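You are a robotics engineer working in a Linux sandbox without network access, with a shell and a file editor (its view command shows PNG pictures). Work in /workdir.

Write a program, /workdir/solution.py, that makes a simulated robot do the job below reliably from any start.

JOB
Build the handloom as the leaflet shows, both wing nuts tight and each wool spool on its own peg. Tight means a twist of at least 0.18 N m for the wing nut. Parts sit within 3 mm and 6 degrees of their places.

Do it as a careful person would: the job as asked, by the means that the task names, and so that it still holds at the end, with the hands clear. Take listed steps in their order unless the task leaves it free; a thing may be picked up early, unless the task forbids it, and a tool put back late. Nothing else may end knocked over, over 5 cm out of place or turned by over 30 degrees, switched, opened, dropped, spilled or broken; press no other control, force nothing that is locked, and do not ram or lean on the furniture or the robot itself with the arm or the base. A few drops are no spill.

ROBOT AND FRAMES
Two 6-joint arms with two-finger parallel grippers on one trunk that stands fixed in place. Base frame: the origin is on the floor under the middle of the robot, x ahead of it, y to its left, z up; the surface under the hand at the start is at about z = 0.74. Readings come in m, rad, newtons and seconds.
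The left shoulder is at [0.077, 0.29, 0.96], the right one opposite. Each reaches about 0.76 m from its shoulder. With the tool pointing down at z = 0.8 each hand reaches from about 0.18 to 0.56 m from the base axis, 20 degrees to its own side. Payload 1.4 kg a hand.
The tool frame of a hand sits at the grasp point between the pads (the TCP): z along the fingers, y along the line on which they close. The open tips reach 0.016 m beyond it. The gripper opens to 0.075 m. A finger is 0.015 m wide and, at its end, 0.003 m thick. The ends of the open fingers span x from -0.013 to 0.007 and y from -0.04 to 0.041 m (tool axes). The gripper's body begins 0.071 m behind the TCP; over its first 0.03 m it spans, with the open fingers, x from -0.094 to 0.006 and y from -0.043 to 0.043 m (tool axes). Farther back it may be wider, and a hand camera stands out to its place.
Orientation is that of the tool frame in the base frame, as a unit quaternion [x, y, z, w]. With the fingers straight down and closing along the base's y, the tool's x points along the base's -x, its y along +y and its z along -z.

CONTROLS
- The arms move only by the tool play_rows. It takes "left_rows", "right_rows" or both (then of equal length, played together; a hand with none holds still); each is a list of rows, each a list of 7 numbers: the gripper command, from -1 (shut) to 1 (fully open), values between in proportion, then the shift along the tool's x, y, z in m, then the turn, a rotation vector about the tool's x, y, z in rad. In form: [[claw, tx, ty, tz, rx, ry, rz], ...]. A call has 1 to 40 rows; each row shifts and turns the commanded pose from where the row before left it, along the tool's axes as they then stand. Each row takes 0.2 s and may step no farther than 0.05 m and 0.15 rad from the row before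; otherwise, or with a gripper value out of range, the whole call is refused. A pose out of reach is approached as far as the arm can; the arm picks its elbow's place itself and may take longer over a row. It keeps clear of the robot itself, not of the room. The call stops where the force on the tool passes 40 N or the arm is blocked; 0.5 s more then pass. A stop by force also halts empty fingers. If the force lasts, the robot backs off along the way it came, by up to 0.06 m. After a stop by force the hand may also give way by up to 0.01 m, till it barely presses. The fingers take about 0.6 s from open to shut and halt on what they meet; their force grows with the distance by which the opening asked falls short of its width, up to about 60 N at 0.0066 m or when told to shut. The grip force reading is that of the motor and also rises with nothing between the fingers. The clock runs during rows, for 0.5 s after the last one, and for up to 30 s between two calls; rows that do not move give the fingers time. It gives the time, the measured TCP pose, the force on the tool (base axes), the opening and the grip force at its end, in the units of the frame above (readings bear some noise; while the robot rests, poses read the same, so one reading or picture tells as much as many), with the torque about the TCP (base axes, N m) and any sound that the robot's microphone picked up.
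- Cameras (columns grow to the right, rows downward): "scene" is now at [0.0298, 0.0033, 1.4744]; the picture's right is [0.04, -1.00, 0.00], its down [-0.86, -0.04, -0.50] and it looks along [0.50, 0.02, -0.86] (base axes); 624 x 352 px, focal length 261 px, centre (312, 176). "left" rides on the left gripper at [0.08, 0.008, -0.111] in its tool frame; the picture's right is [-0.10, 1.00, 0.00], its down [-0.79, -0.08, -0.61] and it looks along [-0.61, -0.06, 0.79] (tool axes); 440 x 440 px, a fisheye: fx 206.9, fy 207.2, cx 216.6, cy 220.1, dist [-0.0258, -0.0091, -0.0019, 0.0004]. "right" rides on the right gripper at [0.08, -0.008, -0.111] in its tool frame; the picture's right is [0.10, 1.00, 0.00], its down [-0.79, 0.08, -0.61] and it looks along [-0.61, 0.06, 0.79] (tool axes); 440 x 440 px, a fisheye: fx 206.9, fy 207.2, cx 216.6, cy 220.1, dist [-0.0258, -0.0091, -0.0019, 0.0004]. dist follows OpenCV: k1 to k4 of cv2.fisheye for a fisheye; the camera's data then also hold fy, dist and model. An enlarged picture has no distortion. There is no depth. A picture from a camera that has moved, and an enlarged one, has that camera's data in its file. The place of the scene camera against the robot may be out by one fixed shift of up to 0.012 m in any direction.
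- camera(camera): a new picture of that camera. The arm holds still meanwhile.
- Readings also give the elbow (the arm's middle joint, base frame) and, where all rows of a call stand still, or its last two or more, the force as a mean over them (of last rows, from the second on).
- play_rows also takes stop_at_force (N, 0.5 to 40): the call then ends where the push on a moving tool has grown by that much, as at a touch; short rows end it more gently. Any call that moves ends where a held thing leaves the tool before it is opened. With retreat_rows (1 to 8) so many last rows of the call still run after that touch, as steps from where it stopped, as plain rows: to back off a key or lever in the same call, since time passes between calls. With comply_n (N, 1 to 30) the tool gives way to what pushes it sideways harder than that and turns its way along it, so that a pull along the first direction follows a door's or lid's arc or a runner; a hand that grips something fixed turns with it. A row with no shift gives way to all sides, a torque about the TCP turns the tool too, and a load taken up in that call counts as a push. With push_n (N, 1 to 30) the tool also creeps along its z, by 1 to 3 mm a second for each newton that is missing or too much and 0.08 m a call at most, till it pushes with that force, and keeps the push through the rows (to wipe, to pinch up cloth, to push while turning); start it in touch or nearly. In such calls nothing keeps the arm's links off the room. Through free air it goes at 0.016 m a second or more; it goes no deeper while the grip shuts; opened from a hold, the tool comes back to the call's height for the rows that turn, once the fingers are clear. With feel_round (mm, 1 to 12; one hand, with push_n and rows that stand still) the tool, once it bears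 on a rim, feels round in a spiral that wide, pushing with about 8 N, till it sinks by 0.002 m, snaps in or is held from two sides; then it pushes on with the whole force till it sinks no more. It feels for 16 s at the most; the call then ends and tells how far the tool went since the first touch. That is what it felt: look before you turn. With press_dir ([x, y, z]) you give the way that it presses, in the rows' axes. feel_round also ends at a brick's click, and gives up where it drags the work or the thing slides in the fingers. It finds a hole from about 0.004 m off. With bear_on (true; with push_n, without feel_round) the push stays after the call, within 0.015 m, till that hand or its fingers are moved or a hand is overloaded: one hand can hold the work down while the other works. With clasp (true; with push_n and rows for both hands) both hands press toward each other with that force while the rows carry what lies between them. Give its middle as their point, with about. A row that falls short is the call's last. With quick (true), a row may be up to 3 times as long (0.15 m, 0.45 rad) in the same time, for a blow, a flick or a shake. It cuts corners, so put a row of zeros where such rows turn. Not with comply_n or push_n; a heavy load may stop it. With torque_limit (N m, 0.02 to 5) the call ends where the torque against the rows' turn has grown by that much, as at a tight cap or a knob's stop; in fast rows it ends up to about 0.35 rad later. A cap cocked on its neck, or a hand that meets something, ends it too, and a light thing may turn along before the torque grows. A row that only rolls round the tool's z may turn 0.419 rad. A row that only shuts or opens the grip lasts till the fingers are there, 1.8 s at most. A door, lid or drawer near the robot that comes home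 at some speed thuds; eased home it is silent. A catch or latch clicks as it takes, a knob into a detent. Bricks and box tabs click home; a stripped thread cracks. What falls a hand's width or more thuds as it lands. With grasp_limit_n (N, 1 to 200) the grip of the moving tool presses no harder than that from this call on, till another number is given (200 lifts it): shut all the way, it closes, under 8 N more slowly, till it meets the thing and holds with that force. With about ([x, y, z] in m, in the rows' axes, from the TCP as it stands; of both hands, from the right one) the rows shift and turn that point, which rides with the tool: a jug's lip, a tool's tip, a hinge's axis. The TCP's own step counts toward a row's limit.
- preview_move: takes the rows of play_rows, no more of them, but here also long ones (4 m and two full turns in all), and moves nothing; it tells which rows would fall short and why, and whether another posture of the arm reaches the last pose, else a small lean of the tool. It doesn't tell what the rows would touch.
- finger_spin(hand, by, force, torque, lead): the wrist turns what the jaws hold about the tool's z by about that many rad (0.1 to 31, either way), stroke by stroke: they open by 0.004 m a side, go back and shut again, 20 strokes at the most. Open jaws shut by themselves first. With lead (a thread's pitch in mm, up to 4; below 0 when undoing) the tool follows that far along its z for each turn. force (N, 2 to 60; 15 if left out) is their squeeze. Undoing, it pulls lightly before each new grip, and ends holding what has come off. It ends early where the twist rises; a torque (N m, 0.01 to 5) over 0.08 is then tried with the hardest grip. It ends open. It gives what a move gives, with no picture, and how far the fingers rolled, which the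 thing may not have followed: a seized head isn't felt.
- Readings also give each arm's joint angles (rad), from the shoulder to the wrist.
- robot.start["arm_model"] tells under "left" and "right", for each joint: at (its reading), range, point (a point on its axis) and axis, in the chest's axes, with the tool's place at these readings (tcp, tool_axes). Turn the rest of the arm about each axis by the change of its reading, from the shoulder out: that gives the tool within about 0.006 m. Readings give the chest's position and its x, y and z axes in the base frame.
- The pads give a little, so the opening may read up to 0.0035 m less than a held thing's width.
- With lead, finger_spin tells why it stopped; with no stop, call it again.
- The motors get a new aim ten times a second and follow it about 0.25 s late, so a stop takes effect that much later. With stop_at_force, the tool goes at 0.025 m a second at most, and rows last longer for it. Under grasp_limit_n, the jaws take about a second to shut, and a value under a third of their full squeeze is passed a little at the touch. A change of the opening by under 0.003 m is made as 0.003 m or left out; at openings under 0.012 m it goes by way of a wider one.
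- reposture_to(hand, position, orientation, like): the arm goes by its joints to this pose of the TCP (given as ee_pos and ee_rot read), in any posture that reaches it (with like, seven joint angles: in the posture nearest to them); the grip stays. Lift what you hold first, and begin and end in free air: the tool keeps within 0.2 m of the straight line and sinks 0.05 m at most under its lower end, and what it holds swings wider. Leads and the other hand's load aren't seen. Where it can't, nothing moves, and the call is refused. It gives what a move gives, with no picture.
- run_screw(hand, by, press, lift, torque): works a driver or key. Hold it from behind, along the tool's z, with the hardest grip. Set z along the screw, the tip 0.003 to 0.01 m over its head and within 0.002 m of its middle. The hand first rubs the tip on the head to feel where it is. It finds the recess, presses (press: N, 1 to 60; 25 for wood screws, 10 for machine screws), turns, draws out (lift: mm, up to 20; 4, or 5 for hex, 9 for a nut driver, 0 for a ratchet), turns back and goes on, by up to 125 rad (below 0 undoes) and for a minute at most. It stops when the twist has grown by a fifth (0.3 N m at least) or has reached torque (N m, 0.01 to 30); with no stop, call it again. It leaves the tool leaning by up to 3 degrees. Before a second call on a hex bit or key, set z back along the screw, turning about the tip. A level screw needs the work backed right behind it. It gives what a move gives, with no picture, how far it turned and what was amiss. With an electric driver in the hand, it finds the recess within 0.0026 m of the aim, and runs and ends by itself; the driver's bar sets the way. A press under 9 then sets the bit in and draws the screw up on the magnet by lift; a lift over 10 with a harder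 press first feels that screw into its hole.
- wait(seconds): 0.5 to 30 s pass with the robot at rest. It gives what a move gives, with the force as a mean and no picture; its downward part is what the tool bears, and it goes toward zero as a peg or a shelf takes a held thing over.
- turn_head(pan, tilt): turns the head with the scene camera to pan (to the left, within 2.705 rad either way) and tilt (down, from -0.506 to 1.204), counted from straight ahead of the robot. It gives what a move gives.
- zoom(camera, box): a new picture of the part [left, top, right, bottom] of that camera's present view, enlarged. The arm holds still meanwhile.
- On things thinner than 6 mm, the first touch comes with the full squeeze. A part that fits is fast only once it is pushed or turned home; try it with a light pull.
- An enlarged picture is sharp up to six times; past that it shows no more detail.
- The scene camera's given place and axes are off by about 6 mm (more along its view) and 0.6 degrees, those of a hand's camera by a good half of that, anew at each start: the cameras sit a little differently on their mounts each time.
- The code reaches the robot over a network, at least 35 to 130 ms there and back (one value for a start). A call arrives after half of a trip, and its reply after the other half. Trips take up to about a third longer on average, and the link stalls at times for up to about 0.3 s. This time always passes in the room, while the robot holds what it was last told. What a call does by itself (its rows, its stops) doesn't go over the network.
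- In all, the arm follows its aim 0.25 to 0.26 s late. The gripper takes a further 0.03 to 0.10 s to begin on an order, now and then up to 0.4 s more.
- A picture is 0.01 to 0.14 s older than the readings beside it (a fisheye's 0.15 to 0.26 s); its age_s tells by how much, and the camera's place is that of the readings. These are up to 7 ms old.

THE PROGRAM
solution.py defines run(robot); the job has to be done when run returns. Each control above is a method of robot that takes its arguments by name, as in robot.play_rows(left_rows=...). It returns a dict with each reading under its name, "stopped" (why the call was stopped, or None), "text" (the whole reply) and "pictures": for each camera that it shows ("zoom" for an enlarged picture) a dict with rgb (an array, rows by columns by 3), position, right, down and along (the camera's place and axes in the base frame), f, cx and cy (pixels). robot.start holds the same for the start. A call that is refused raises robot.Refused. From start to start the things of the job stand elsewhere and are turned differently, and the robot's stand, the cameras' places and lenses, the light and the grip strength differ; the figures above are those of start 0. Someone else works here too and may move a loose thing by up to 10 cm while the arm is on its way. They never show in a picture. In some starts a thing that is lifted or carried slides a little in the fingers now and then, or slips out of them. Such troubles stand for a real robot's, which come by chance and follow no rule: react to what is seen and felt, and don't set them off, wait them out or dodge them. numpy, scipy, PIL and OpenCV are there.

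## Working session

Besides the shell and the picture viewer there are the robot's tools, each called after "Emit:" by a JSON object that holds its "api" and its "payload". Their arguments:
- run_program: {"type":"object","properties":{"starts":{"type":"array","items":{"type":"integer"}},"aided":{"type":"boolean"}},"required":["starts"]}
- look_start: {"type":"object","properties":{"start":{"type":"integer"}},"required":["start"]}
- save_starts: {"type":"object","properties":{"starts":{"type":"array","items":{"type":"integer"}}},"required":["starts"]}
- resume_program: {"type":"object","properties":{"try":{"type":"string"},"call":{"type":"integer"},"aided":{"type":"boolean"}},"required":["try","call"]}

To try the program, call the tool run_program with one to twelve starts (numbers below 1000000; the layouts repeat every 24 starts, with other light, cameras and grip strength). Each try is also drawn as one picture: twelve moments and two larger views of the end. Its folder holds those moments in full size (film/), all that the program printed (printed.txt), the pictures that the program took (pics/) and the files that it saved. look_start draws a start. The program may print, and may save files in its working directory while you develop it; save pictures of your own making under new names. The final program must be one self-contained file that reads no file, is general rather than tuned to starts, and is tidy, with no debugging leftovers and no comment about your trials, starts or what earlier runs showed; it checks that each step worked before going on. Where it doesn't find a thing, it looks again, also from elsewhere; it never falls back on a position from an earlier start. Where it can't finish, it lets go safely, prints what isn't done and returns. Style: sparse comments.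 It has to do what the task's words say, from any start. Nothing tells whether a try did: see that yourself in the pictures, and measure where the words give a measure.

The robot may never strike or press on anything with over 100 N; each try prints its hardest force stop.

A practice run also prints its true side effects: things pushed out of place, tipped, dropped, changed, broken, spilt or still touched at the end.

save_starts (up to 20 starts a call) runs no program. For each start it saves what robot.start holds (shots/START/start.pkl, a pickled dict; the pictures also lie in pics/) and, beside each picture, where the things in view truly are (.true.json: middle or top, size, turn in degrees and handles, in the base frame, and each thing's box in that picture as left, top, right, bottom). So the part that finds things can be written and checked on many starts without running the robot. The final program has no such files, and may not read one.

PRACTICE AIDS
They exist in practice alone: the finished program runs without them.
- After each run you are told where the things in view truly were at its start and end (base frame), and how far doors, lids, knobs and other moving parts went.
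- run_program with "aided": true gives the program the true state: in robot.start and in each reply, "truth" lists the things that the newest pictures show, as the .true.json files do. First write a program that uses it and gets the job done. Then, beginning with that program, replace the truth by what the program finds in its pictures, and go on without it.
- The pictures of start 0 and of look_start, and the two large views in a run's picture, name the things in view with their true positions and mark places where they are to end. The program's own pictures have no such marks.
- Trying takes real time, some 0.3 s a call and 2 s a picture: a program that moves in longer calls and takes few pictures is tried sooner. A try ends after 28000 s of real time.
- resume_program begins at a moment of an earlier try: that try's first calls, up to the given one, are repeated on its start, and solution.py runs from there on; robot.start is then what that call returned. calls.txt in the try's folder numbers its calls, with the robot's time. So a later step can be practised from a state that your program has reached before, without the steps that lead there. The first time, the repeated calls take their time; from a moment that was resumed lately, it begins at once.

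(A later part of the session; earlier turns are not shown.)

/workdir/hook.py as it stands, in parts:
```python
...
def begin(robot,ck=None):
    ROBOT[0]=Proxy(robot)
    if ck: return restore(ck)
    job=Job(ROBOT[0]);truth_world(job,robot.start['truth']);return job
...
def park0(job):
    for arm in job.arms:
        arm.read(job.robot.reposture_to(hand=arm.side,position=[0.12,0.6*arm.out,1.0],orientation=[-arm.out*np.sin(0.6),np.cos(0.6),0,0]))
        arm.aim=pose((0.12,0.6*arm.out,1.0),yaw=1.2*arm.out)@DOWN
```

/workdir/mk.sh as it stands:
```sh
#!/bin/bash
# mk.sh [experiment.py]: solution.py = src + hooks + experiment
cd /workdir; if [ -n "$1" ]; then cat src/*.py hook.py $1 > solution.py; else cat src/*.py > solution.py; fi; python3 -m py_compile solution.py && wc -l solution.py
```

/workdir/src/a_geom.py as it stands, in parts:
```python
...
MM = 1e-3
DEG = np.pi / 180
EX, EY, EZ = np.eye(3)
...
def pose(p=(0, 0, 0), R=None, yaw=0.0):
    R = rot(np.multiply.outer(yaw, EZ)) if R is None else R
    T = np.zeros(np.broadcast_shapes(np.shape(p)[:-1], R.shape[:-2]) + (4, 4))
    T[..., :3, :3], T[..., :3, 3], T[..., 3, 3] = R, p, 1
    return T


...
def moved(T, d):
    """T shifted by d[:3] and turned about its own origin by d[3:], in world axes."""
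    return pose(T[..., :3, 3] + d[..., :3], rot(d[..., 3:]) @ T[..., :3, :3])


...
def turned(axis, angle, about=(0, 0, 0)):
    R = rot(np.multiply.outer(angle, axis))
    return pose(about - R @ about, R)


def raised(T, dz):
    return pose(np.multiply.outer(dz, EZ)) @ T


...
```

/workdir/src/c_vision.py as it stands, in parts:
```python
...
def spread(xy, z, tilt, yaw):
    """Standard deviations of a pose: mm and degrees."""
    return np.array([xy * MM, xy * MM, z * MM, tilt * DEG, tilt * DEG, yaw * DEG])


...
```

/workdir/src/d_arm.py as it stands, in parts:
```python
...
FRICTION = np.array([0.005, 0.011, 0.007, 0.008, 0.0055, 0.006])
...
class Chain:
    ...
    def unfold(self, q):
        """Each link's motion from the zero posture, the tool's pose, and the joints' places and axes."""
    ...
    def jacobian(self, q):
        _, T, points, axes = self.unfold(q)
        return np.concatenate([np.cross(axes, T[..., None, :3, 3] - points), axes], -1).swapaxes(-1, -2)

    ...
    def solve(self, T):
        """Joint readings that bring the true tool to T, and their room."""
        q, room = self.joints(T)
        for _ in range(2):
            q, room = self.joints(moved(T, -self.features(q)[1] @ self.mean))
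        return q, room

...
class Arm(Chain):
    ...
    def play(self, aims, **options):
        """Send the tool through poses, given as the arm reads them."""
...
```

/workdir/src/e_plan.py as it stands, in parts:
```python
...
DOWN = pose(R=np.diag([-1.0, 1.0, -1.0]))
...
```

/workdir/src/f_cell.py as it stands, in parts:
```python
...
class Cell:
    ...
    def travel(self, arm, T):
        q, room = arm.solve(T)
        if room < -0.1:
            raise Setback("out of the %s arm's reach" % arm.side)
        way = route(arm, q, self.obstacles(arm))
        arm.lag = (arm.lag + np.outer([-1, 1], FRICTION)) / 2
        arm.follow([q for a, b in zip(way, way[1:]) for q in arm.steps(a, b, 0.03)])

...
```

```bash
cd /workdir && cat src/e_plan.py src/f_cell.py src/g_parts.py src/h_job.py
```

```text
# ---------------------------------------------------------------- clearance, paths and grasps

DOWN = pose(R=np.diag([-1.0, 1.0, -1.0]))
BACK_OFF = 0.055


def clearances(pieces, obstacles, cap):
    """Distances, up to cap, by posture, piece and obstacle."""
    out = np.full((len(pieces[0][1]), len(pieces), len(obstacles)), cap)
    backs = inv(np.array([node.T for node in obstacles]))
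    middles, halves = (np.array([getattr(node.shape, key) for node in obstacles]) for key in ("middle", "half"))
    for i, (shape, T, margin) in enumerate(pieces):
        rel = backs[:, None] @ T
        at = rel[..., :3, :3] @ shape.middle + rel[..., :3, 3] - middles[:, None]
        near = (abs(at) - abs(rel[..., :3, :3]) @ shape.half - halves[:, None]).max(-1) < cap + margin
        for j in np.flatnonzero(near.any(1)):
            for rows in np.array_split(np.flatnonzero(near[j]), near[j].sum() // 60 + 1):
                P = shape.skin @ rel[j, rows, :3, :3].swapaxes(1, 2) + rel[j, rows, None, :3, 3]
                close = (abs(P - middles[j]) < halves[j] + cap + margin).all(-1)
                d = np.full(close.shape, cap + margin)
                d[close] = obstacles[j].shape.distance(P[close])
                out[rows, i, j] = np.minimum(d.min(1) - margin, cap)
    return out


def clearance(arm, Q, obstacles, cap=0.025):
    pieces = arm.pieces(Q, arm.gap)
    if arm.held:
        pieces.append((arm.held.shape, arm.tool_at(Q) @ arm.held.local, 0.0))
    return clearances(pieces, obstacles, cap).min((1, 2))


def route(arm, goal, obstacles):
    """Postures from the arm's to goal with free straight ways between them."""
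    ends = np.array([arm.q, goal])
    tools = arm.tool_at(ends)
    spare = np.minimum(clearance(arm, ends, obstacles), 0.025)

    def free(Q):
        away = np.linalg.norm(arm.tool_at(Q)[:, None, :3, 3] - tools[:, :3, 3], axis=2)
        need = np.minimum(0.02, (spare - 0.3 * abs(spare) - MM + 0.12 * away).min(1))
        return clearance(arm, Q, obstacles) > need

    rng = np.random.default_rng(0)
    for count in (0, 40, 120, 300):
        share = rng.uniform(-0.3, 1.3, (4 * count, 1)).clip(0, 1)
        T = arm.tool_at(ends[0] + share * (ends[1] - ends[0]) + rng.normal(0, count / 1500, (4 * count, 6)))
        shift = rng.normal(0, 0.02 + count / 4000, (4 * count, 3)) + rng.uniform(0, 1, (4 * count, 1)) * [-0.04, 0, 0.16]
        Q, room = arm.solve(pose(shift) @ T) if count else (ends[:0], np.zeros(0))
        Q = Q[room > 0][:count]
        Q = np.vstack([ends, Q[free(Q)] if len(Q) else Q])
        length = np.linalg.norm((Q[:, None] - Q) * [1, 1, 1, 0.6, 0.5, 0.3], axis=2) + 0.08
        checked = set()
        for _ in range(120):
            cost, before = dijkstra(length, indices=1, return_predecessors=True)
            if not np.isfinite(cost[0]):
                break
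            path = [0]
            while path[-1] != 1:
                path.append(before[path[-1]])
            for a, b in zip(path, path[1:]):
                if (a, b) not in checked and not free(np.linspace(Q[a], Q[b], int(length[a, b] / 0.025) + 2)[1:-1]).all():
                    length[a, b] = length[b, a] = np.inf
                    break
                checked.add((a, b))
            else:
                return Q[path]
    raise Setback("no free way for the %s arm" % arm.side)


class Grasps:
    """Tool poses in a part's frame, with the width between the pads and a cost."""

    def __init__(self, *families):
        rows = [(pose(np.array(point) * MM, yaw=yaw * DEG) @ turned(EY, -lean * DEG) @ DOWN @ pose(-PAD), width * MM, cost)
                for family in families for point, yaw, lean, width, cost in family]
        self.T, self.width, self.cost = (np.array(column) for column in zip(*rows))


def backed(T, way, distance):
    """Tool poses drawn back along the fingers (way 0), upward (1) or between the two."""
    d = way * EZ - (1 - way) * T[..., :3, 2]
    return pose(d / np.linalg.norm(d, axis=-1, keepdims=True) * distance) @ T


def rate(arm, tools, widths, part, height, obstacles, spare=0.012):
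    """Cost of each tool pose for taking or leaving the part, which goes straight up or down by height; and the way in."""
    def toll(alive, T, gaps, things):
        cost = np.full(len(tools), np.inf)
        rows = np.flatnonzero(alive)
        if len(rows):
            Q, room = arm.solve(T[rows].reshape(-1, 4, 4))
            room = room.reshape(len(rows), -1).min(1)
            Q, rows, room = Q.reshape(len(rows), -1, 6)[room > 0], rows[room > 0], room[room > 0]
        if len(rows):
            d = clearances(arm.pieces(Q.reshape(-1, 6), np.repeat(gaps[rows], Q.shape[1])), things, 0.012)
            d = d.reshape(len(rows), Q.shape[1], -1).min(1)
            crowd = ((1 - d / 0.012) ** 4).sum(1)
            cost[rows] = np.where(d.min(1) > 1.2 * MM, 2 * np.maximum(1 - room / 0.3, 0) ** 2 + 2 * crowd, np.inf)
        return cost

    rises = np.linspace(0, height, int(height / 0.02) + 2)
    alive = (tools[:, 2, 2] < -0.2) & (arm.joints(tools)[1] > -0.15) & (arm.joints(raised(tools, height))[1] > -0.15)
    alive = np.isfinite(toll(alive, tools[:, None], widths + spare, obstacles + [part]))
    shut = toll(alive, raised(tools[:, None], rises), widths, obstacles)
    ways = np.array([toll(np.isfinite(shut), np.stack([backed(tools, way, BACK_OFF * k) for k in (0, 0.3, 0.65, 1)], 1),
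                          widths + spare, obstacles + [part]) + 0.1 * way for way in (0, 1)])
    return (shut + ways.min(0)) / 2, ways.argmin(0)


# ---------------------------------------------------------------- the workplace, as the hands see it

class Part(Node):
    def __init__(self, name, kind, T):
        super().__init__(name, T, SHAPES[kind])
        self.kind, self.slot = kind, None

    def corners(self):
        return apply(self.T, self.shape.corners)


class Cell:
    def __init__(self, robot):
        self.robot = robot
        self.arms = [Arm(robot, side) for side in ("left", "right")]
        self.solid = [Node("stand", np.eye(4), STAND), Node("table", np.eye(4), TABLETOP)]
        self.marks, self.parts = [], []

    def obstacles(self, arm, *but):
        other = self.arms[arm is self.arms[0]]
        return [n for n in self.solid + self.marks + self.parts + other.body if n is not arm.held and n not in but]

    def blockers(self, own=None):
        return self.marks + self.parts + [n for arm in self.arms for n in (arm.body[:5] if arm is own else arm.body)]

    def calibrate(self, arm):
        """Find how the camera sits on the hand, from its view of the fingers."""
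        basis = np.diag(spread(2.5, 2.5, 0.4, 0.4))
        for gap in (0.06, 0.016):
            arm.jaws(gap, rows=5)
            tips = np.vstack([apply(n.T, n.shape.corners[:16]) for n in arm.tips])
            views = arm.pictures(tips)
            if gap > 0.05:
                steps = grid(span(7, 0.7), span(7, 0.7), span(9, 3), [0], [0], [0]) @ freedom(arm.eye.T, arm.eye, 1).T
                arm.eye.T = moved(arm.eye.T, steps[sweep(views[0], arm.tips, arm.eye, steps, arm.body[:4], 1).argmax()])
            cov = fit(views, arm.tips, {arm.eye: basis}, arm.body[:4], (4, 3, 2, 1.5))[arm.eye]
            basis = np.linalg.cholesky(4 * cov)

    def look(self, arm, foci=(), free=None):
        """Fix the hand's pose against the things in view, together with that of the free things."""
        views = arm.pictures(*foci)
        free, blockers = dict(free or {}), self.blockers(arm)
        arm.forget()
        doubt = arm.doubt(arm.q)
        marks = [n for n in self.marks + self.parts if n.parent is not arm.tool]
        blur = norm(doubt[3:]) / DEG + norm(doubt[:3]) / 0.25 / DEG
        if blur > 1:
            wide = min(2 * blur, 9)
            steps = grid([0], [0], [0], span(wide, 0.4), span(wide, 0.4), span(0.7 * wide, 1.5)) @ freedom(arm.eye.T, arm.eye, 1).T
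            best = steps[sweep(views[0], marks, arm.tool, steps, blockers, 2, arm.eye.p).argmax()]
            arm.tool.T = turned(best[3:], 1, arm.eye.p) @ arm.tool.T
        free[arm.tool] = doubt
        nodes = self.marks + self.parts
        trust = {n: 0.5 * MM for n in nodes if n not in free and n is not self.base}
        fit(views[:1], marks, {n: free[n] for n in free if n is not arm.held}, blockers, (5, 3), trust)
        if arm.held:
            free[arm.held] = self.regrip(arm, views, blockers)
        cov = fit(views, nodes, free, blockers, (4, 3, 2, 1.5), trust)
        if agreement(marks) < 0.4:
            arm.update(arm.q)
            raise Setback("the %s camera does not show what it should" % arm.side)
        arm.learn(arm.q, arm.tool.T, cov[arm.tool])
        arm.update(arm.q)
        return views

    def regrip(self, arm, views, blockers):
        """Find how the held part has slid or swung between the pads; gives its remaining freedom."""
        part, pads = arm.held, arm.tool.T @ pose(PAD)
        arm.flatten()
        lever = np.linalg.norm(part.corners() - pads[:3, 3], axis=1).max()
        tries = grid(span(3, 1), [0], span(3, 1), [0], span(7, min(0.05 / lever, 1.4)), [0])
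        steps = tries @ freedom(pads, part, 1).T
        score = np.mean([sweep(v, [part], part, steps, blockers, 1 if v.dist is not None else 3) for v in views], 0)
        part.T = moved(part.T, steps[(score - 0.004 * np.linalg.norm(tries, axis=1)).argmax()])
        return freedom(pads, part, [0.8, 0.5, 0.8, 0.7, 1.5, 0.7])

    def travel(self, arm, T):
        q, room = arm.solve(T)
        if room < -0.1:
            raise Setback("out of the %s arm's reach" % arm.side)
        way = route(arm, q, self.obstacles(arm))
        arm.lag = (arm.lag + np.outer([-1, 1], FRICTION)) / 2
        arm.follow([q for a, b in zip(way, way[1:]) for q in arm.steps(a, b, 0.03)])

    def lookouts(self, arm, target, distance, *see_through):
        """Free tool poses from which the hand's camera has a clear view of a point, and the lines of sight."""
        yaw, lean = grid(span(150, 15), np.arange(-10, 66, 15)).T * DEG
        R = pose(yaw=yaw) @ turned(EY, -lean) @ DOWN
        sight = R[:, :3, :3] @ [-0.2, 0, 0.98]
        T = pose(target - distance * sight) @ R @ pose(-arm.eye.local[:3, 3])
        Q, room = arm.solve(T)
        keep = np.flatnonzero(room > 0.05)
        if len(keep):
            keep = keep[clearance(arm, Q[keep], self.obstacles(arm)) > 0.02]
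        for node in self.obstacles(arm, *see_through):
            back = inv(node.T)
            keep = keep[~node.shape.hides(apply(back, target), apply(back, target - distance * sight[keep]))]
        return T[keep], sight[keep]

    def park(self, arm):
        self.travel(arm, pose((0.12, 0.6 * arm.out, 1.0), yaw=1.2 * arm.out) @ DOWN)

    def tour(self, arm):
        """Learn the arm's errors from a few places high over the tray."""
        self.calibrate(arm)
        for x, y, z, yaw, lean in ((0.30, 0.3, 1.03, -10, 5), (0.40, 0.12, 1.06, -50, 25), (0.36, 0.30, 0.99, -70, 10)):
            self.travel(arm, pose((x, self.base.p[1] + y * arm.out, z), yaw=yaw * DEG * arm.out) @ turned(EY, -lean * DEG) @ DOWN)
            self.look(arm)


# ---------------------------------------------------------------- how the parts are held and where they go

LEANS = np.arange(-20, 66, 7.5)


def low(z, lean):
    return z + 2.4 * abs(np.sin(2 * lean * DEG))


def yaws(n):
    return turned(EZ, np.arange(n) * 2 * np.pi / n)


GRASPS = {
    "post": Grasps([((0, 0, 150), 0, a, 15.7, abs(a - 25) / 100) for a in np.arange(-20, 81, 10)]),
    "lower beam": Grasps([((0, y, low(9, a)), yaw, a, 34, (y / 90) ** 2) for y in range(-105, 106, 15) for yaw in (90, -90) for a in LEANS]),
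    "top beam": Grasps([((0, y, low(6, a)), yaw, a, 34, (y / 90) ** 2) for y in range(-75, 76, 25) for yaw in (90, -90) for a in LEANS]),
    "bracket": Grasps([((0, 0, low(8, a)), yaw, a, 32, 0) for yaw in (0, 180) for a in LEANS],
                      [((-46.5, 0, low(10, a)), yaw, a, 16, 1) for yaw in (0, 180) for a in LEANS]),
    "rod": Grasps([((0, y, low(-1, a)), 90, a, 14, (y / 70) ** 2) for y in range(-60, 61, 20) for a in LEANS]),
    "spool": Grasps([((0, 0, z), 0, a, 37, abs(z - 30) / 40) for z in (28, 36) for a in LEANS]),
    "nut": Grasps([((0, 0, low(7.6, a)), 0, a, 17, 0) for a in LEANS]),
}
SAME = {
    "post": yaws(4), "lower beam": yaws(1), "top beam": yaws(1), "bracket": yaws(1), "spool": yaws(24), "nut": yaws(2),
    "rod": (turned(EY, span(45, 15) * DEG)[:, None] @ yaws(2)).reshape(-1, 4, 4),
}


class Slot:
    """A part's place on the base, the heights above it at which it threads on, and the points that must line up."""

    def __init__(self, name, kind, place, gates, keys=((0, 0, 0),)):
        self.name, self.kind, self.place = name, kind, np.array(place) * MM
        self.gates, self.keys = np.array(gates) * MM, np.array(keys) * MM
        self.part = None


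def leaflet_steps():
    sides = (("right", -100), ("left", 100))
    ends = ((0, -100, 0), (0, 100, 0))
    corners = ((-8, -8, 0), (8, 8, 0))
    return ([Slot(side + " post", "post", (40, y, 6), [(20, 0.6)], corners) for side, y in sides[::-1]]
            + [Slot("lower beam", "lower beam", (40, 0, 40), [(164, 2), (134, 1.5), (70, 0.8)], ends)]
            + [Slot(side + " bracket", "bracket", (40, y, 110), [(94, 1.5), (64, 0.7)], corners) for side, y in sides]
            + [Slot("heddle rod", "rod", (4.7, 0, 124.5), [(13, 0.9)], ends), Slot("top beam", "top beam", (40, 0, 174), [(30, 0.8)], ends)]
            + [Slot(side + " wing nut", "nut", (40, y, 190), [(14, 0.4)]) for side, y in sides[::-1]]
            + [Slot(colour + " spool", "spool", (-46.1, y, 26), [(30, 0.9)])
               for colour, y in (("orange", -99), ("cream", -33), ("blue", 33), ("red", 99))])


# ---------------------------------------------------------------- taking and setting parts

ON_TABLE = spread(2, 0.2, 0.3, 3)


class Job(Cell):
    def __init__(self, robot):
        super().__init__(robot)
        self.slots = leaflet_steps()

    def goal(self, slot):
        return self.base.T @ pose(slot.place)

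    def options(self, arm, part, places, height):
        """For each grasp, the cost of using it at the best of the part's equivalent poses, that pose and the way in."""
        grasps = GRASPS[part.kind]
        tools = (places[:, None] @ grasps.T).reshape(-1, 4, 4)
        cost, way = rate(arm, tools, np.tile(grasps.width, len(places)), Node("ghost", places[0], part.shape), height,
                         self.obstacles(arm, part))
        cost, way = cost.reshape(len(places), -1), way.reshape(len(places), -1)
        best = cost.argmin(0), np.arange(len(grasps.T))
        return cost[best], places[best[0]], way[best]

    def choose(self, slot):
        plans = []
        for part in self.parts:
            if part.kind == slot.kind and part.slot is None and (part.kind != "spool" or part.name == slot.name):
                for arm in self.arms:
                    put = self.options(arm, part, self.goal(slot) @ (yaws(24) if slot.kind == "nut" else SAME[slot.kind]), slot.gates[0, 0] + 0.01)
                    take = self.options(arm, part, part.T @ SAME[slot.kind], 0.04)
                    cost = put[0] + take[0] + GRASPS[slot.kind].cost
                    i = cost.argmin()
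                    plans.append((cost[i], arm, part, i, take[1][i], take[2][i], put[1][i], put[2][i]))
        plan = min(plans, key=lambda p: p[0])
        if not np.isfinite(plan[0]):
            raise Setback("no way to bring the %s" % slot.name)
        return plan[1:]

    def steer(self, arm, where, back, keys, close, look):
        """Approach and look till the key points, which ride with the tool, are where they would be with it at where()."""
        for _ in range(5):
            arm.approach(where(), back)
            look()
            miss = apply(where(), keys()) - apply(arm.tool.T, keys())
            self.note("  steer", miss[np.linalg.norm(miss, axis=1).argmax()])
            if np.linalg.norm(miss * [1, 1, 0.6], axis=1).max() < close:
                break

    def take(self, arm, part, i, seat, way):
        grasps = GRASPS[part.kind]
        part.T, grasp, width = seat, grasps.T[i], grasps.width[i]
        at = lambda distance: backed(part.T @ grasp, way, distance)
        look = lambda: self.look(arm, [apply(part.T @ grasp, [[-0.02, -0.03, 0], [0.02, 0.03, 0.02]])], {part: ON_TABLE})
        arm.jaws(width + 0.012)
        self.travel(arm, at(BACK_OFF))
        look()
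        back = (at(0.01) - at(0))[:3, 3]
        self.steer(arm, lambda: at(0.022), back, lambda: [PAD], 2 * MM, look)
        self.steer(arm, lambda: at(0), back, lambda: [PAD], 1.1 * MM, look)
        arm.jaws(0, grasp_limit_n=25 if part.kind == "spool" else 200, rows=6)
        if abs(arm.gap - width + 1.5 * MM) > 3.5 * MM:
            raise Setback("the %s is not in the fingers" % part.name)
        part.ride(arm.tool)
        arm.held, arm.grasp = part, grasp
        arm.flatten()
        arm.glide(raised(arm.tool.T, 0.04), step=0.004)
        self.look(arm, [part.corners()])

    def put(self, arm, slot, seat, way):
        part = arm.held
        seat = inv(self.base.T) @ seat
        at = lambda dz: raised(self.base.T @ seat, dz) @ inv(part.local)
        keys = lambda: apply(part.local, slot.keys)

        def look():
            spots = apply(part.T, slot.keys)
            spots = spots if np.ptp(spots, axis=0).max() > 0.1 else spots.mean(0)[None]
            self.look(arm, [p + box(-15, 15, -15, 15, -15, 20) * MM for p in spots], {self.base: spread(0.5, 0.05, 0.05, 0.3)})

        self.travel(arm, at(slot.gates[0, 0] + 0.02))
        look()
        for height, close in slot.gates:
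            for attempt in range(6):
                self.steer(arm, lambda: at(height + 0.004), 0.008 * EZ, keys, close, look)
                arm.approach(at(height + 0.004), 0.008 * EZ, at(height - 0.006))
                look()
                above = (apply(part.T, slot.keys) - apply(self.base.T @ seat, slot.keys))[:, 2].max()
                self.note("gate", height, above)
                if above < height - 0.003:
                    break
            else:
                raise Setback("the %s does not go on" % part.name)
        arm.glide(at(-0.003), step=0.003)
        look()
        self.note("down", (part.p - apply(self.base.T, slot.place)))
        self.release(arm, way)
        part.T = self.base.T @ seat
        part.ride(self.base)
        part.slot, slot.part = slot, part
        self.look(arm, [part.corners()], {self.base: spread(1, 0.05, 0.05, 0.5), part: spread(1, 1, 1, 2)})

    def release(self, arm, way):
        part, arm.held = arm.held, None
        part.ride(None)
        arm.jaws(arm.gap + 0.014, rows=4)
        arm.glide(backed(arm.tool.T, way, BACK_OFF), step=0.006)

    def fill(self, slot):
        arm, part, i, seat, way, place, way_out = self.choose(slot)
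        self.note("plan", arm.side, part.name, apply(GRASPS[part.kind].T[i], PAD), GRASPS[part.kind].T[i][:3, 2], way, way_out)
        self.take(arm, part, i, seat, way)
        self.put(arm, slot, place, way_out)
        self.park(arm)
```

```bash
cd /workdir && cat hook.py dev.py x/e1.py x/e2.py x/e3.py x/e4.py py crop.py; ls runs; cat /tmp/p.py
```

```text
# ======================= development hooks (never in the final file)
import pickle, time, traceback, os, sys
from PIL import Image
np.set_printoptions(precision=2,suppress=True,linewidth=200)
LOG=[None]
def log(*a):
    if LOG[0] is None: LOG[0]=open('log.txt','w')
    print(ROBOT[0].calls,*[(x*1e3 if isinstance(x,(np.ndarray,np.floating)) else x) for x in a],file=LOG[0],flush=True)
ROBOT=[None]
class Proxy:
    def __init__(s,r,calls=0): s.r=r;s.start=r.start;s.Refused=r.Refused;s.calls=calls;s.truth=r.start.get('truth');s.last=None
    def __getattr__(s,k):
        if k.startswith('__'): raise AttributeError(k)
        def f(**kw):
            out=getattr(s.r,k)(**kw);s.calls+=1
            if out.get('truth'): s.truth=out['truth']
            if k not in('camera','zoom'): s.last=out
            if out.get('stopped'): log('STOPPED',k,out['stopped'])
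            for line in out['text'].split('\n'):
                if any(w in line for w in('sound','heard','thud','click','crack')): log('SOUND',line)
            return out
        return f
def draw(view,nodes,blockers=(),scale=1.5,spacing=3):
    im=cv2.resize(view.rgb.astype(np.uint8),None,fx=scale,fy=scale,interpolation=cv2.INTER_CUBIC)
    for node,P,T,w in outline(view,nodes,blockers,spacing):
        uv=(view.project(apply(node.T,P))+0.5)*scale-0.5
        for (u,v),k in zip(uv,w): cv2.circle(im,(int(round(u*16)),int(round(v*16))),11,(0,255,0) if k==1 else (255,0,255),-1,cv2.LINE_AA,4)
    return im
class Pk(pickle.Pickler):
    def persistent_id(s,o):
        if isinstance(o,Proxy): return ('robot',)
        if isinstance(o,Shape):
            for k,v in SHAPES.items():
                if v is o: return ('shape',k)
        if isinstance(o,type) and globals().get(o.__name__) is o and o.__module__==Job.__module__: return ('cls',o.__name__)
class Un(pickle.Unpickler):
    def persistent_load(s,p): return ROBOT[0] if p[0]=='robot' else SHAPES[p[1]] if p[0]=='shape' else globals()[p[1]]
def flat(o,memo):
    if isinstance(o,Proxy): return ('robot',)
    if isinstance(o,Shape):
        for k,v in SHAPES.items():
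            if v is o: return ('shape',k)
    if isinstance(o,(Node,Cell,Chain,Slot,Shape)):
        if id(o) not in memo:
            memo[id(o)]=None;memo[id(o)]=(type(o).__name__,{k:flat(v,memo) for k,v in o.__dict__.items() if k!='reply'})
        return ('obj',id(o))
    if isinstance(o,(list,tuple)): return ('list',[flat(x,memo) for x in o])
    if isinstance(o,dict): return ('dict',[(flat(k,memo),flat(v,memo)) for k,v in o.items()])
    return ('val',o)
def unflat(root,memo):
    made={i:object.__new__(globals()[c]) for i,(c,_) in memo.items()}
    def u(x):
        t=x[0]
        return ROBOT[0] if t=='robot' else SHAPES[x[1]] if t=='shape' else made[x[1]] if t=='obj' else [u(y) for y in x[1]] if t=='list' else {u(a):u(b) for a,b in x[1]} if t=='dict' else x[1]
    for i,(c,d) in memo.items(): made[i].__dict__.update({k:u(v) for k,v in d.items()})
    return u(root)
def checkpoint(job,tag=''):
    memo={};root=flat(job,memo);pickle.dump((root,memo,ROBOT[0].calls),open('ck%d.pkl'%ROBOT[0].calls,'wb'));log('CHECKPOINT',tag)
def restore(path):
    root,memo,calls=pickle.load(open(path,'rb'));ROBOT[0].calls=calls;return unflat(root,memo)
def kind_of(n): return ([k for k in ('post','lower beam','top beam','bracket','rod','spool','nut') if k in n]+[None])[0]
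def truth_pose(t):
    k=kind_of(t['name']);x,y,z=t['centre'];a=(t['yaw']+90)*DEG
    T=pose((x,y,z if k=='rod' else t['foot_top_z'][0]),yaw=a-(np.pi/2 if k=='nut' else 0))
    return T@pose((0.017,0,0)) if k=='bracket' else T
def truth_world(job,things):
    S=SHAPES;rod=[t for t in things if 'rod' in t['name']][0];b=np.array(rod['centre'])-[0.075,-0.3195,0.015]
    job.tray=Node('tray',pose(b+[0.075,0,-0.006]),S['tray']);job.base=Node('base',pose(b),S['base'])
    job.marks=[job.tray,Node('rim',job.tray.T,S['rim'],job.tray),job.base]
    job.solid.append(Node('leaflet',pose(b+[0.285,0.015,-0.006]),S['leaflet']))
    job.parts=[Part(t['name'].replace(' wool',''),kind_of(t['name']),truth_pose(t)) for t in things if kind_of(t['name'])]
def truth_of(part):
    c=apply(part.T,part.shape.middle);ts=[t for t in (ROBOT[0].truth or []) if kind_of(t['name'])==part.kind]
    if not ts: return 'no truth'
    t=min(ts,key=lambda t:norm(c-t['centre']));return 'est-true %s tilt %.1f/%s'%(((c-t['centre'])*1e3).round(1),tilt_of(part.T)/DEG,t['tilt'])
SAVE=dict(pics=True,raw=False)
_look=Cell.look
def look(self,arm,foci=(),free=None,**kw):
    t0=time.time();got=[];old=arm.pictures;q=arm.q;before={n:n.T for n in (free or {})};pre=[];h0=arm.held and arm.held.local
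    def pics(*f):
        v=old(*f);got.extend(v);pre.append(arm.tool.T);return v
    arm.pictures=pics
    try: return _look(self,arm,foci,free,**kw)
    finally:
        del arm.pictures
        if got:
            d=between(pre[0],arm.tool.T);n=ROBOT[0].calls
            txt=' | '.join('%s %d/%.2f d%s'%(k.name,k.points,k.match,(lambda e:np.r_[e[:3]*1e3,e[3:]/DEG].round(1))(between(T,k.T))) for k,T in before.items())
            log('look',arm.side[0],'agree %.2f'%agreement(self.marks+self.parts),'tool',str(np.r_[d[:3]*1e3,d[3:]/DEG].round(1)),txt,('held %d/%.2f d%s '%(arm.held.points,arm.held.match,(lambda e:np.r_[e[:3]*1e3,e[3:]/DEG].round(1))(between(h0,arm.held.local)))+truth_of(arm.held)) if arm.held else '','%.1fs'%(time.time()-t0))
            if SAVE['pics']:
                os.makedirs('o',exist_ok=True)
                Image.fromarray(np.hstack([draw(v,self.marks+self.parts+arm.tips,self.blockers(arm)) for v in got])).save('o/%04d.jpg'%n,quality=85)
            if SAVE['raw']:
                os.makedirs('raw',exist_ok=True);memo={};root=flat((self,arm,[{k:(v.astype(np.uint8) if k=='rgb' else v) for k,v in w.__dict__.items() if k!='maps'} for w in got]),memo)
                for i,(c,dd) in memo.items():
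                    if c=='Arm': dd.pop('pictures',None)
                pickle.dump((root,memo),open('raw/%04d.pkl'%n,'wb'))
Cell.look=look
Cell.note=lambda self,*a:log(*a)
_follow=Arm.follow
def follow(self,path,**kw):
    try: return _follow(self,path,**kw)
    finally:
        d=between(self.tool_at(path[-1]),self.tool.T);r=self.reply
        log('  move',self.side[0],len(path),'miss',str(np.r_[d[:3]*1e3,d[3:]/DEG].round(1)),'F',r.get(self.side+'_mean force',r[self.side+'_force']),'gap %.1f'%(self.gap*1e3))
Arm.follow=follow
def begin(robot,ck=None):
    ROBOT[0]=Proxy(robot)
    if ck: return restore(ck)
    job=Job(ROBOT[0]);truth_world(job,robot.start['truth']);return job
def guarded(f):
    def run(robot):
        try: f(robot)
        except Exception as e:
            log(traceback.format_exc());print('EXC',repr(e))
    return run
def park0(job):
    for arm in job.arms:
        arm.read(job.robot.reposture_to(hand=arm.side,position=[0.12,0.6*arm.out,1.0],orientation=[-arm.out*np.sin(0.6),np.cos(0.6),0,0]))
        arm.aim=pose((0.12,0.6*arm.out,1.0),yaw=1.2*arm.out)@DOWN
import glob, json, pickle, sys, time
for _f in sorted(glob.glob('/workdir/src/*.py')):
    exec(compile(open(_f).read(),_f,'exec'))
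from PIL import Image
np.set_printoptions(precision=2,suppress=True,linewidth=170)
def load(path):
    j=json.load(open(path[:-4]+'.json')); j={k:(np.array(v) if isinstance(v,list) else v) for k,v in j.items()}
    j['rgb']=np.array(Image.open(path).convert('RGB')); return j
def draw(view,nodes,blockers=(),scale=2,spacing=3):
    im=cv2.resize(view.rgb.astype(np.uint8),None,fx=scale,fy=scale,interpolation=cv2.INTER_CUBIC)
    for node,P,T,w in outline(view,nodes,blockers,spacing):
        uv=(view.project(apply(node.T,P))+0.5)*scale-0.5
        for (u,v),k in zip(uv,w): cv2.circle(im,(int(round(u*16)),int(round(v*16))),14,(0,255,0) if k==1 else (255,0,255),-1,cv2.LINE_AA,4)
    return im
def save(name,ims,cols=2):
    h=max(i.shape[0] for i in ims);w=max(i.shape[1] for i in ims);rows=(len(ims)+cols-1)//cols
    M=np.zeros((h*rows,w*cols,3),np.uint8)
    for k,i in enumerate(ims): M[(k//cols)*h:(k//cols)*h+i.shape[0],(k%cols)*w:(k%cols)*w+i.shape[1]]=i
    Image.fromarray(M).save('/workdir/v/'+name+'.png')
def world0(S):
    tray=Node('tray',pose((0.405,0.01,0.74)),S['tray'])
    N=[tray,Node('rim',tray.T,S['rim'],tray),Node('base',pose((0.33,0.01,0.746)),S['base']),
       Node('post0',pose((0.454,-0.19,0.747)),S['post']),Node('post1',pose((0.526,-0.19,0.747)),S['post']),
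       Node('low',pose((0.528,0.01,0.754)),S['lower beam']),Node('top',pose((0.458,0.01,0.754)),S['top beam']),
       Node('rod',pose((0.405,-0.309,0.761),yaw=np.pi/2),S['rod'])]
    for x,y,a in ((0.488,0.186,-136),(0.446,0.342,96)):
        N.append(Node('br',pose((x,y,0.746),yaw=(a+90)*DEG)@pose((0.017,0,0)),S['bracket']))
    for x,y in ((0.417,0.285),(0.287,0.35),(0.527,0.345),(0.316,0.278)): N.append(Node('sp',pose((x,y,0.746)),S['spool']))
    for x,y,a in ((0.269,-0.184,97),(0.337,-0.199,-147)): N.append(Node('nut',pose((x,y,0.746),yaw=a*DEG),S['nut']))
    return N
_d,_s=draw,save
_h=open('/workdir/hook.py').read();exec(compile(_h[:_h.index("SAVE=dict")],'hook','exec'));draw2=draw;draw,save=_d,_s
def raw(path):
    root,memo=pickle.load(open(path,'rb'))
    job,arm,vs=unflat(root,memo);views=[]
    for d in vs:
        v=object.__new__(View);v.__dict__.update(d);v.rgb=v.rgb.astype(np.float32);v.maps={};views.append(v)
    for a in job.arms:
        for n,(s,_,_) in zip(a.body,[(FINGERS[x][k],0,0) for k in (0,1) for x in (1,-1)]): n.shape=s
    for n in job.marks: n.kind=n.name
    return job,arm,views
@guarded
def run(robot):
    job=begin(robot);SAVE['raw']=True;park0(job)
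    for arm in job.arms:
        job.tour(arm);job.park(arm)
    checkpoint(job,'toured')
    for slot in job.slots[:7]:
        job.fill(slot);checkpoint(job,slot.name)
def creep(self,path,learn=True):
    q=self.q;lead=self.joints(self.aim)[0]-q;cmds=[];q0=q;way=np.zeros(6)
    for k,p in enumerate(path):
        step=p-q;go=abs(step)>3e-4
        way=np.where(go,np.sign(step),way)
        lead=np.where(go,np.where(step>0,self.lag[1],self.lag[0]),lead)
        if k==0: cmds.append(q+lead)
        cmds.append(p+lead);q=p
    self.play(list(self.unfold(np.array(cmds+cmds[-1:]*EXTRA[0]))[1]))
    if learn:
        lag=cmds[-1]-self.q;stuck=abs(self.q-q0)<3e-4
        for j in np.flatnonzero(way): self.lag[int(way[j]>0),j]=lag[j]+way[j]*stuck[j]*1e-3
EXTRA=[1]
def park0(job):
    for arm in job.arms:
        arm.read(job.robot.reposture_to(hand=arm.side,position=[0.12,0.6*arm.out,1.0],orientation=[-arm.out*np.sin(0.6),np.cos(0.6),0,0]))
        arm.aim=pose((0.12,0.6*arm.out,1.0),yaw=1.2*arm.out)@DOWN
@guarded
def run(robot):
    job=begin(robot);park0(job);arm=job.arms[1];rng=np.random.default_rng(1);out=[]
    arm.lag=np.outer([-0.8,0.8],FRICTION)
    for p,yaw,lean in (((0.37,-0.09,0.93),90,20),((0.45,0.0,0.9),30,40),((0.3,-0.3,0.85),0,0)):
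        T=pose(p,yaw=yaw*DEG)@turned(EY,-lean*DEG)@DOWN
        job.travel(arm,T);q0=arm.q
        # hysteresis loop
        c0=arm.joints(arm.aim)[0]
        for s in np.r_[np.arange(0,2,.25),np.arange(2,-2,-.25),np.arange(-2,2.01,.25)]:
            arm.play([arm.unfold(c0+s*FRICTION)[1]]*2);out.append(('loop',s,c0+s*FRICTION,arm.q,arm.reply['right_joint angles']))
        for trial in range(10):
            G=moved(T,rng.normal(0,1,6)*spread(2,2,0.4,0.4));g=arm.joints(G)[0]
            for it in range(4):
                creep(arm,[g]);out.append(('creep',it,g,arm.q,between(G,arm.unfold(arm.q)[1]),arm.lag.copy()))
            if trial%2:
                for k in range(1,4):
                    H=raised(G,-0.003*k);g=arm.joints(H)[0];creep(arm,list(np.linspace(arm.q,g,4)[1:]));out.append(('down',k,g,arm.q,between(H,arm.unfold(arm.q)[1]),arm.lag.copy()))
    pickle.dump(out,open('out.pkl','wb'))
@guarded
def run(robot):
    job=begin(robot);park0(job);arm=job.arms[1];rng=np.random.default_rng(1);out=[]
    def rec(tag,G): out.append((tag,between(G,arm.unfold(arm.q)[1]),arm.joints(G)[0]-arm.q))
    for k,(p,yaw,lean) in enumerate((((0.37,-0.09,0.93),90,20),((0.45,0.0,0.9),30,40))):
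        T=pose(p,yaw=yaw*DEG)@turned(EY,-lean*DEG)@DOWN
        job.travel(arm,T);T=arm.aim
        for i in range(5): arm.play([T]*3);rec((k,'zeros'),T)
        for step in (0.0005,0.003):
            for i in range(8):
                arm.play(arm.line(raised(T,0.015),0.01)*2);arm.play(arm.line(T,step)+[T]);rec((k,'down',step),T)
        for amp,end,n in ((2.2,0.6,8),(2.2,0.6,16),(2.2,0.3,36),(3,0.6,24),(1.5,0.5,16)):
            for i in range(8):
                G=moved(T,rng.normal(0,1,6)*spread(3,3,0.5,0.5))
                arm.play(arm.shiver([G]*n,np.linspace(amp,end,n))+[G]*2);rec((k,'dither',amp,end,n),G)
    pickle.dump(out,open('out.pkl','wb'))
@guarded
def run(robot):
    job=begin(robot,'/workdir/runs/015_start0/ck93.pkl');SAVE['raw']=True;park0(job)
    P={};[P.setdefault(p.kind,[]).append(p) for p in job.parts];b=job.base
    seated=[p for p in P['post'] if p.slot][0];other=[p for p in P['post'] if not p.slot][0]
    targets=[(0,seated,(0,0,25),24),(0,seated,(0,0,104),20),(0,seated,(0,0,180),24),(0,P['bracket'][0],(-17,0,10),32),(0,P['spool'][3],(0,0,30),28),
      (0,P['lower beam'][0],(0,100,15),28),(0,P['top beam'][0],(0,100,10),28),(0,b,(-47,99,40),20),
      (1,b,(40,-100,24),18),(1,P['nut'][0],(0,0,10),22),(1,P['nut'][1],(0,0,10),22),(1,P['rod'][0],(0,110,0),22),(1,other,(0,0,25),30),(1,other,(0,0,180),24)]
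    last=0
    for a,node,p,half in targets:
        if a!=last: job.park(job.arms[last]);last=a
        arm=job.arms[a];t=apply(node.T,np.array(p)*MM);T,sight=job.lookouts(arm,t,0.19,node)
        log('target',node.name,p,len(T))
        if not len(T): continue
        picks=[int(sight[:,2].argmax())]
        while len(picks)<min(5,len(T)): picks.append(int((sight@sight[picks].T).max(1).argmin()))
        for i in picks:
            try:
                job.travel(arm,T[i]);job.look(arm,[t+box(-half,half,-half,half,-half,half)*MM*0.7]);log('SHOT',node.name,p,sight[i])
            except Setback as e: log('setback',e)
#!/bin/bash
cd /workdir; PYTHONPATH=/workdir:$PYTHONPATH OMP_NUM_THREADS=1 OPENBLAS_NUM_THREADS=1 exec python3 "$@"
import sys
from PIL import Image
# crop.py out cols size files... : right-most panel of overlays
fs=sys.argv[4:];cols=int(sys.argv[2]);s=int(sys.argv[3]);M=Image.new('RGB',(s*cols,s*((len(fs)+cols-1)//cols)))
for k,f in enumerate(fs):
    i=Image.open(f);i=i.crop((660,0,1320,660)).resize((s,s),Image.LANCZOS);M.paste(i,(k%cols*s,k//cols*s))
M.save(sys.argv[1])
002_start1
004_start0
005_start0
006_start0
007_start0
008_start0
008_start1
009_start0
010_start1
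010_start14
010_start19
010_start3
011_start14
012_start0
012_start1
012_start11
012_start13
012_start17
012_start19
012_start2
012_start22
012_start3
012_start5
012_start7
012_start9
013_start0
014_start0
015_start0
016_start0
017_start0
018_start0
019_start0
020_start0
021_start0
from dev import *
class R: pass
def truth_world(things):
    S=SHAPES;rod=[t for t in things if 'rod' in t['name']][0];b=np.array(rod['centre'])-[0.075,-0.319,0.015]
    tray=Node('tray',pose(b+[0.075,0,-0.006]),S['tray'])
    W=dict(tray=tray,rim=Node('rim',tray.T,S['rim'],tray),base=Node('base',pose(b),S['base']),leaflet=Node('leaflet',pose(b+[0.285,0.015,-0.006]),S['leaflet']),stand=Node('stand',np.eye(4),STAND),table=Node('table',np.eye(4),TABLETOP))
    P=[]
    for t in things:
        n=t['name'];x,y,z=t['centre'];a=(t['yaw']+90)*DEG;z0=t['foot_top_z'][0]
        k=[k for k in ('post','lower beam','top beam','bracket','rod','spool','nut') if k in n]
        if not k: continue
        k=k[0];T=pose((x,y,z if k=='rod' else z0),yaw=a-(np.pi/2 if k=='nut' else 0))
        if k=='bracket':T=T@pose((0.017,0,0))
        node=Node(n,T,S[k]);node.kind=k;P.append(node)
    return W,P
def shot_things(s):
    th={}
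    for c in ['scene','left','right']:
        for t in json.load(open(f'shots/{s}/pics/000_{c}.true.json'))['things']: th[(t['name'],tuple(t['centre']))]=t
    return list(th.values())
leans=np.arange(-20,66,7.5)
def low(z,lean): return z+2.4*abs(np.sin(2*lean*DEG))
GR={'post':Grasps([((0,0,150),0,l,15,abs(l-25)/100) for l in np.arange(-20,81,10)]),
 'lower beam':Grasps([((0,y,low(9,l)),a,l,34,(y/90)**2) for y in range(-105,106,15) for a in (90,-90) for l in leans]),
 'top beam':Grasps([((0,y,low(6,l)),a,l,34,(y/90)**2) for y in range(-75,76,25) for a in (90,-90) for l in leans]),
 'bracket':Grasps([((0,0,low(8,l)),a,l,32,0) for a in (0,180) for l in leans],[((-47,0,low(10,l)),a,l,16,1) for a in (0,180) for l in leans]),
 'rod':Grasps([((0,y,low(-1,l)),90,l,14,(y/70)**2) for y in range(-60,61,20) for l in leans]),
 'spool':Grasps([((0,0,z),0,l,35.4,abs(z-30)/40) for z in (28,36) for l in leans]),
 'nut':Grasps([((0,0,low(7.6,l)),0,l,17,0) for l in leans])}
yaws=lambda n:turned(EZ,np.arange(n)*2*np.pi/n)
one=np.eye(4)[None]
mis=np.array([0,7,-7,14,-14,21,-21])
PICK={'post':(yaws(4),0),'lower beam':(turned(EY,mis*DEG,np.array([0,0,0.011])),(mis/12)**2),'top beam':(turned(EY,mis*DEG,np.array([0,0,0.008])),(mis/12)**2),'bracket':(one,0),'rod':((turned(EY,np.arange(-3,4)*15*DEG)[:,None]@yaws(2)).reshape(-1,4,4),0),'spool':(yaws(24),0),'nut':(yaws(2),0)}
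PUT=dict(PICK,**{'lower beam':(one,0),'top beam':(one,0),'nut':(yaws(24),0)})
SL=[('post',(40,100,4),30),('post',(40,-100,4),30),('lower beam',(40,0,38),174),('bracket',(40,-100,108),104),('bracket',(40,100,108),104),('rod',(5,0,121),30),('top beam',(40,0,172),40),('nut',(40,100,202),10),('nut',(40,-100,202),10)]+[('spool',(-47,y,24),42) for y in (-99,-33,33,99)]
def best(arm,k,part,T,table,h,obs):
    V,c=table[k];G=GR[k];tools=((T@V)[:,None]@G.T).reshape(-1,4,4)
    cost,way=rate(arm,tools,np.tile(G.width,len(V)),Node('p',T,part.shape),h,obs)
    cost=cost.reshape(len(V),-1)+np.reshape(c,(-1,1))
    return cost.min(0),cost.argmin(0)
if __name__=='__main__':
  for s in map(int,sys.argv[1:]):
    r=R();r.start=pickle.load(open(f'shots/{s}/start.pkl','rb'));arms=[Arm(r,h) for h in ('left','right')]
    W,P=truth_world(shot_things(s));todo=list(P);print('== start',s,W['base'].p);t0=time.time()
    for k,g,h in SL:
        goal=W['base'].T@pose(np.array(g)*MM);res=[];cands=[p for p in todo if p.kind==k]
        if k=='spool':cands=[p for p in cands if {-99:'orange',-33:'cream',33:'blue',99:'red'}[g[1]] in p.name]
        if not cands: print('missing',k);continue
        info=[]
        for arm in arms:
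            put=None
            for p in cands:
                obs=list(W.values())+[n for n in P if n is not p]
                if put is None: put=best(arm,k,p,goal,PUT,h*MM,obs)
                pick=best(arm,k,p,p.T,PICK,0.04,obs);tot=pick[0]+put[0]+GR[k].cost;i=tot.argmin()
                res.append((tot[i],arm.side,p,i,pick[1][i],put[1][i],pick[0][i],put[0][i]));info.append('%s %.1f/%.1f'%(arm.side[0],pick[0].min(),put[0].min()))
        c,side,p,i,a,b,ca,cb=min(res,key=lambda x:x[0]);G=GR[k].T[i]
        if np.isfinite(c):
            if c>2.5 or k=='lower beam':print('  %-10s %4d %s cost %.1f (%.1f %.1f) at %s z-dir %s v%d %d'%(k,g[1],side,c,ca,cb,(apply(G,PAD)*1e3).round(),G[:3,2],a,b))
        else: print('  %-10s %4d NONE'%(k,g[1]),info)
        p.T=goal;todo.remove(p)
    print('  %.0f s'%(time.time()-t0))
```

View /workdir/start0/pics/000_scene.png

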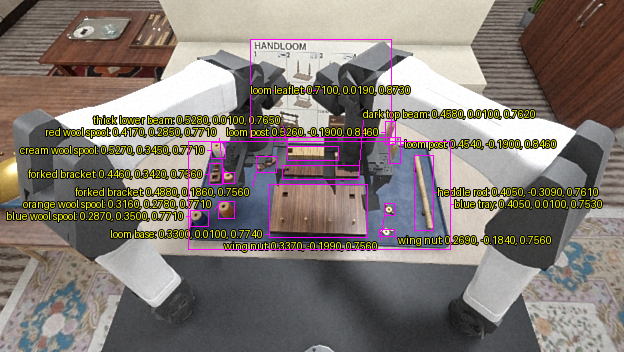

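```bash
cd /workdir && cat > x/e5.py <<'EOF'
@guarded
def run(robot):
    job=begin(robot);park0(job);arm=job.arms[1];rng=np.random.default_rng(1);out=[]
    s=int(os.getcwd().split('start')[-1])
    b,u,n,nd={0:(6,12,1,1),1:(6,8,1,2),2:(6,20,1,3),3:(10,12,2,5),5:(4,5,1,1),7:(10,20,2,2),9:(3,12,1,1),11:(15,30,3,3)}[s]
    cmd=lambda Q:arm.play(list(arm.unfold(np.array(Q))[1]))
    for k,(p,yaw,lean) in enumerate((((0.37,-0.09,0.95),90,20),((0.45,0.0,0.97),30,40),((0.3,-0.3,0.92),0,0))):
        T=pose(p,yaw=yaw*DEG)@turned(EY,-lean*DEG)@DOWN
        job.travel(arm,T)
        way=np.where(arm.solve(T)[0]-arm.solve(raised(T,0.01))[0]<-0.002,-1,1)
        for i in range(12):
            G=moved(T,rng.normal(0,1,6)*spread(3,3,0.5,0.5));q1=arm.solve(G)[0];q0=arm.solve(raised(G,b*MM))[0]
            q0=q1-way*np.maximum(way*(q1-q0),u*1e-3);F=way*FRICTION
            t0=time.time()
            cmd([q0-F]*3+list(np.linspace(q0,q1,n+1)[1:]+F)+[q1+F]*2)
            m1=q1-arm.q;t1=time.time()-t0
            q2=arm.solve(raised(G,-6*MM))[0]
            cmd(list(np.linspace(q1,q2,nd+1)[1:]+F)+[q2+F]*2)
            out.append((k,way,m1,q2-arm.q,arm.jacobian(q1),q2-q1,t1))
    pickle.dump(out,open('out.pkl','wb'))
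EOF
./mk.sh x/e5.py
```

```text
1262 solution.py
```

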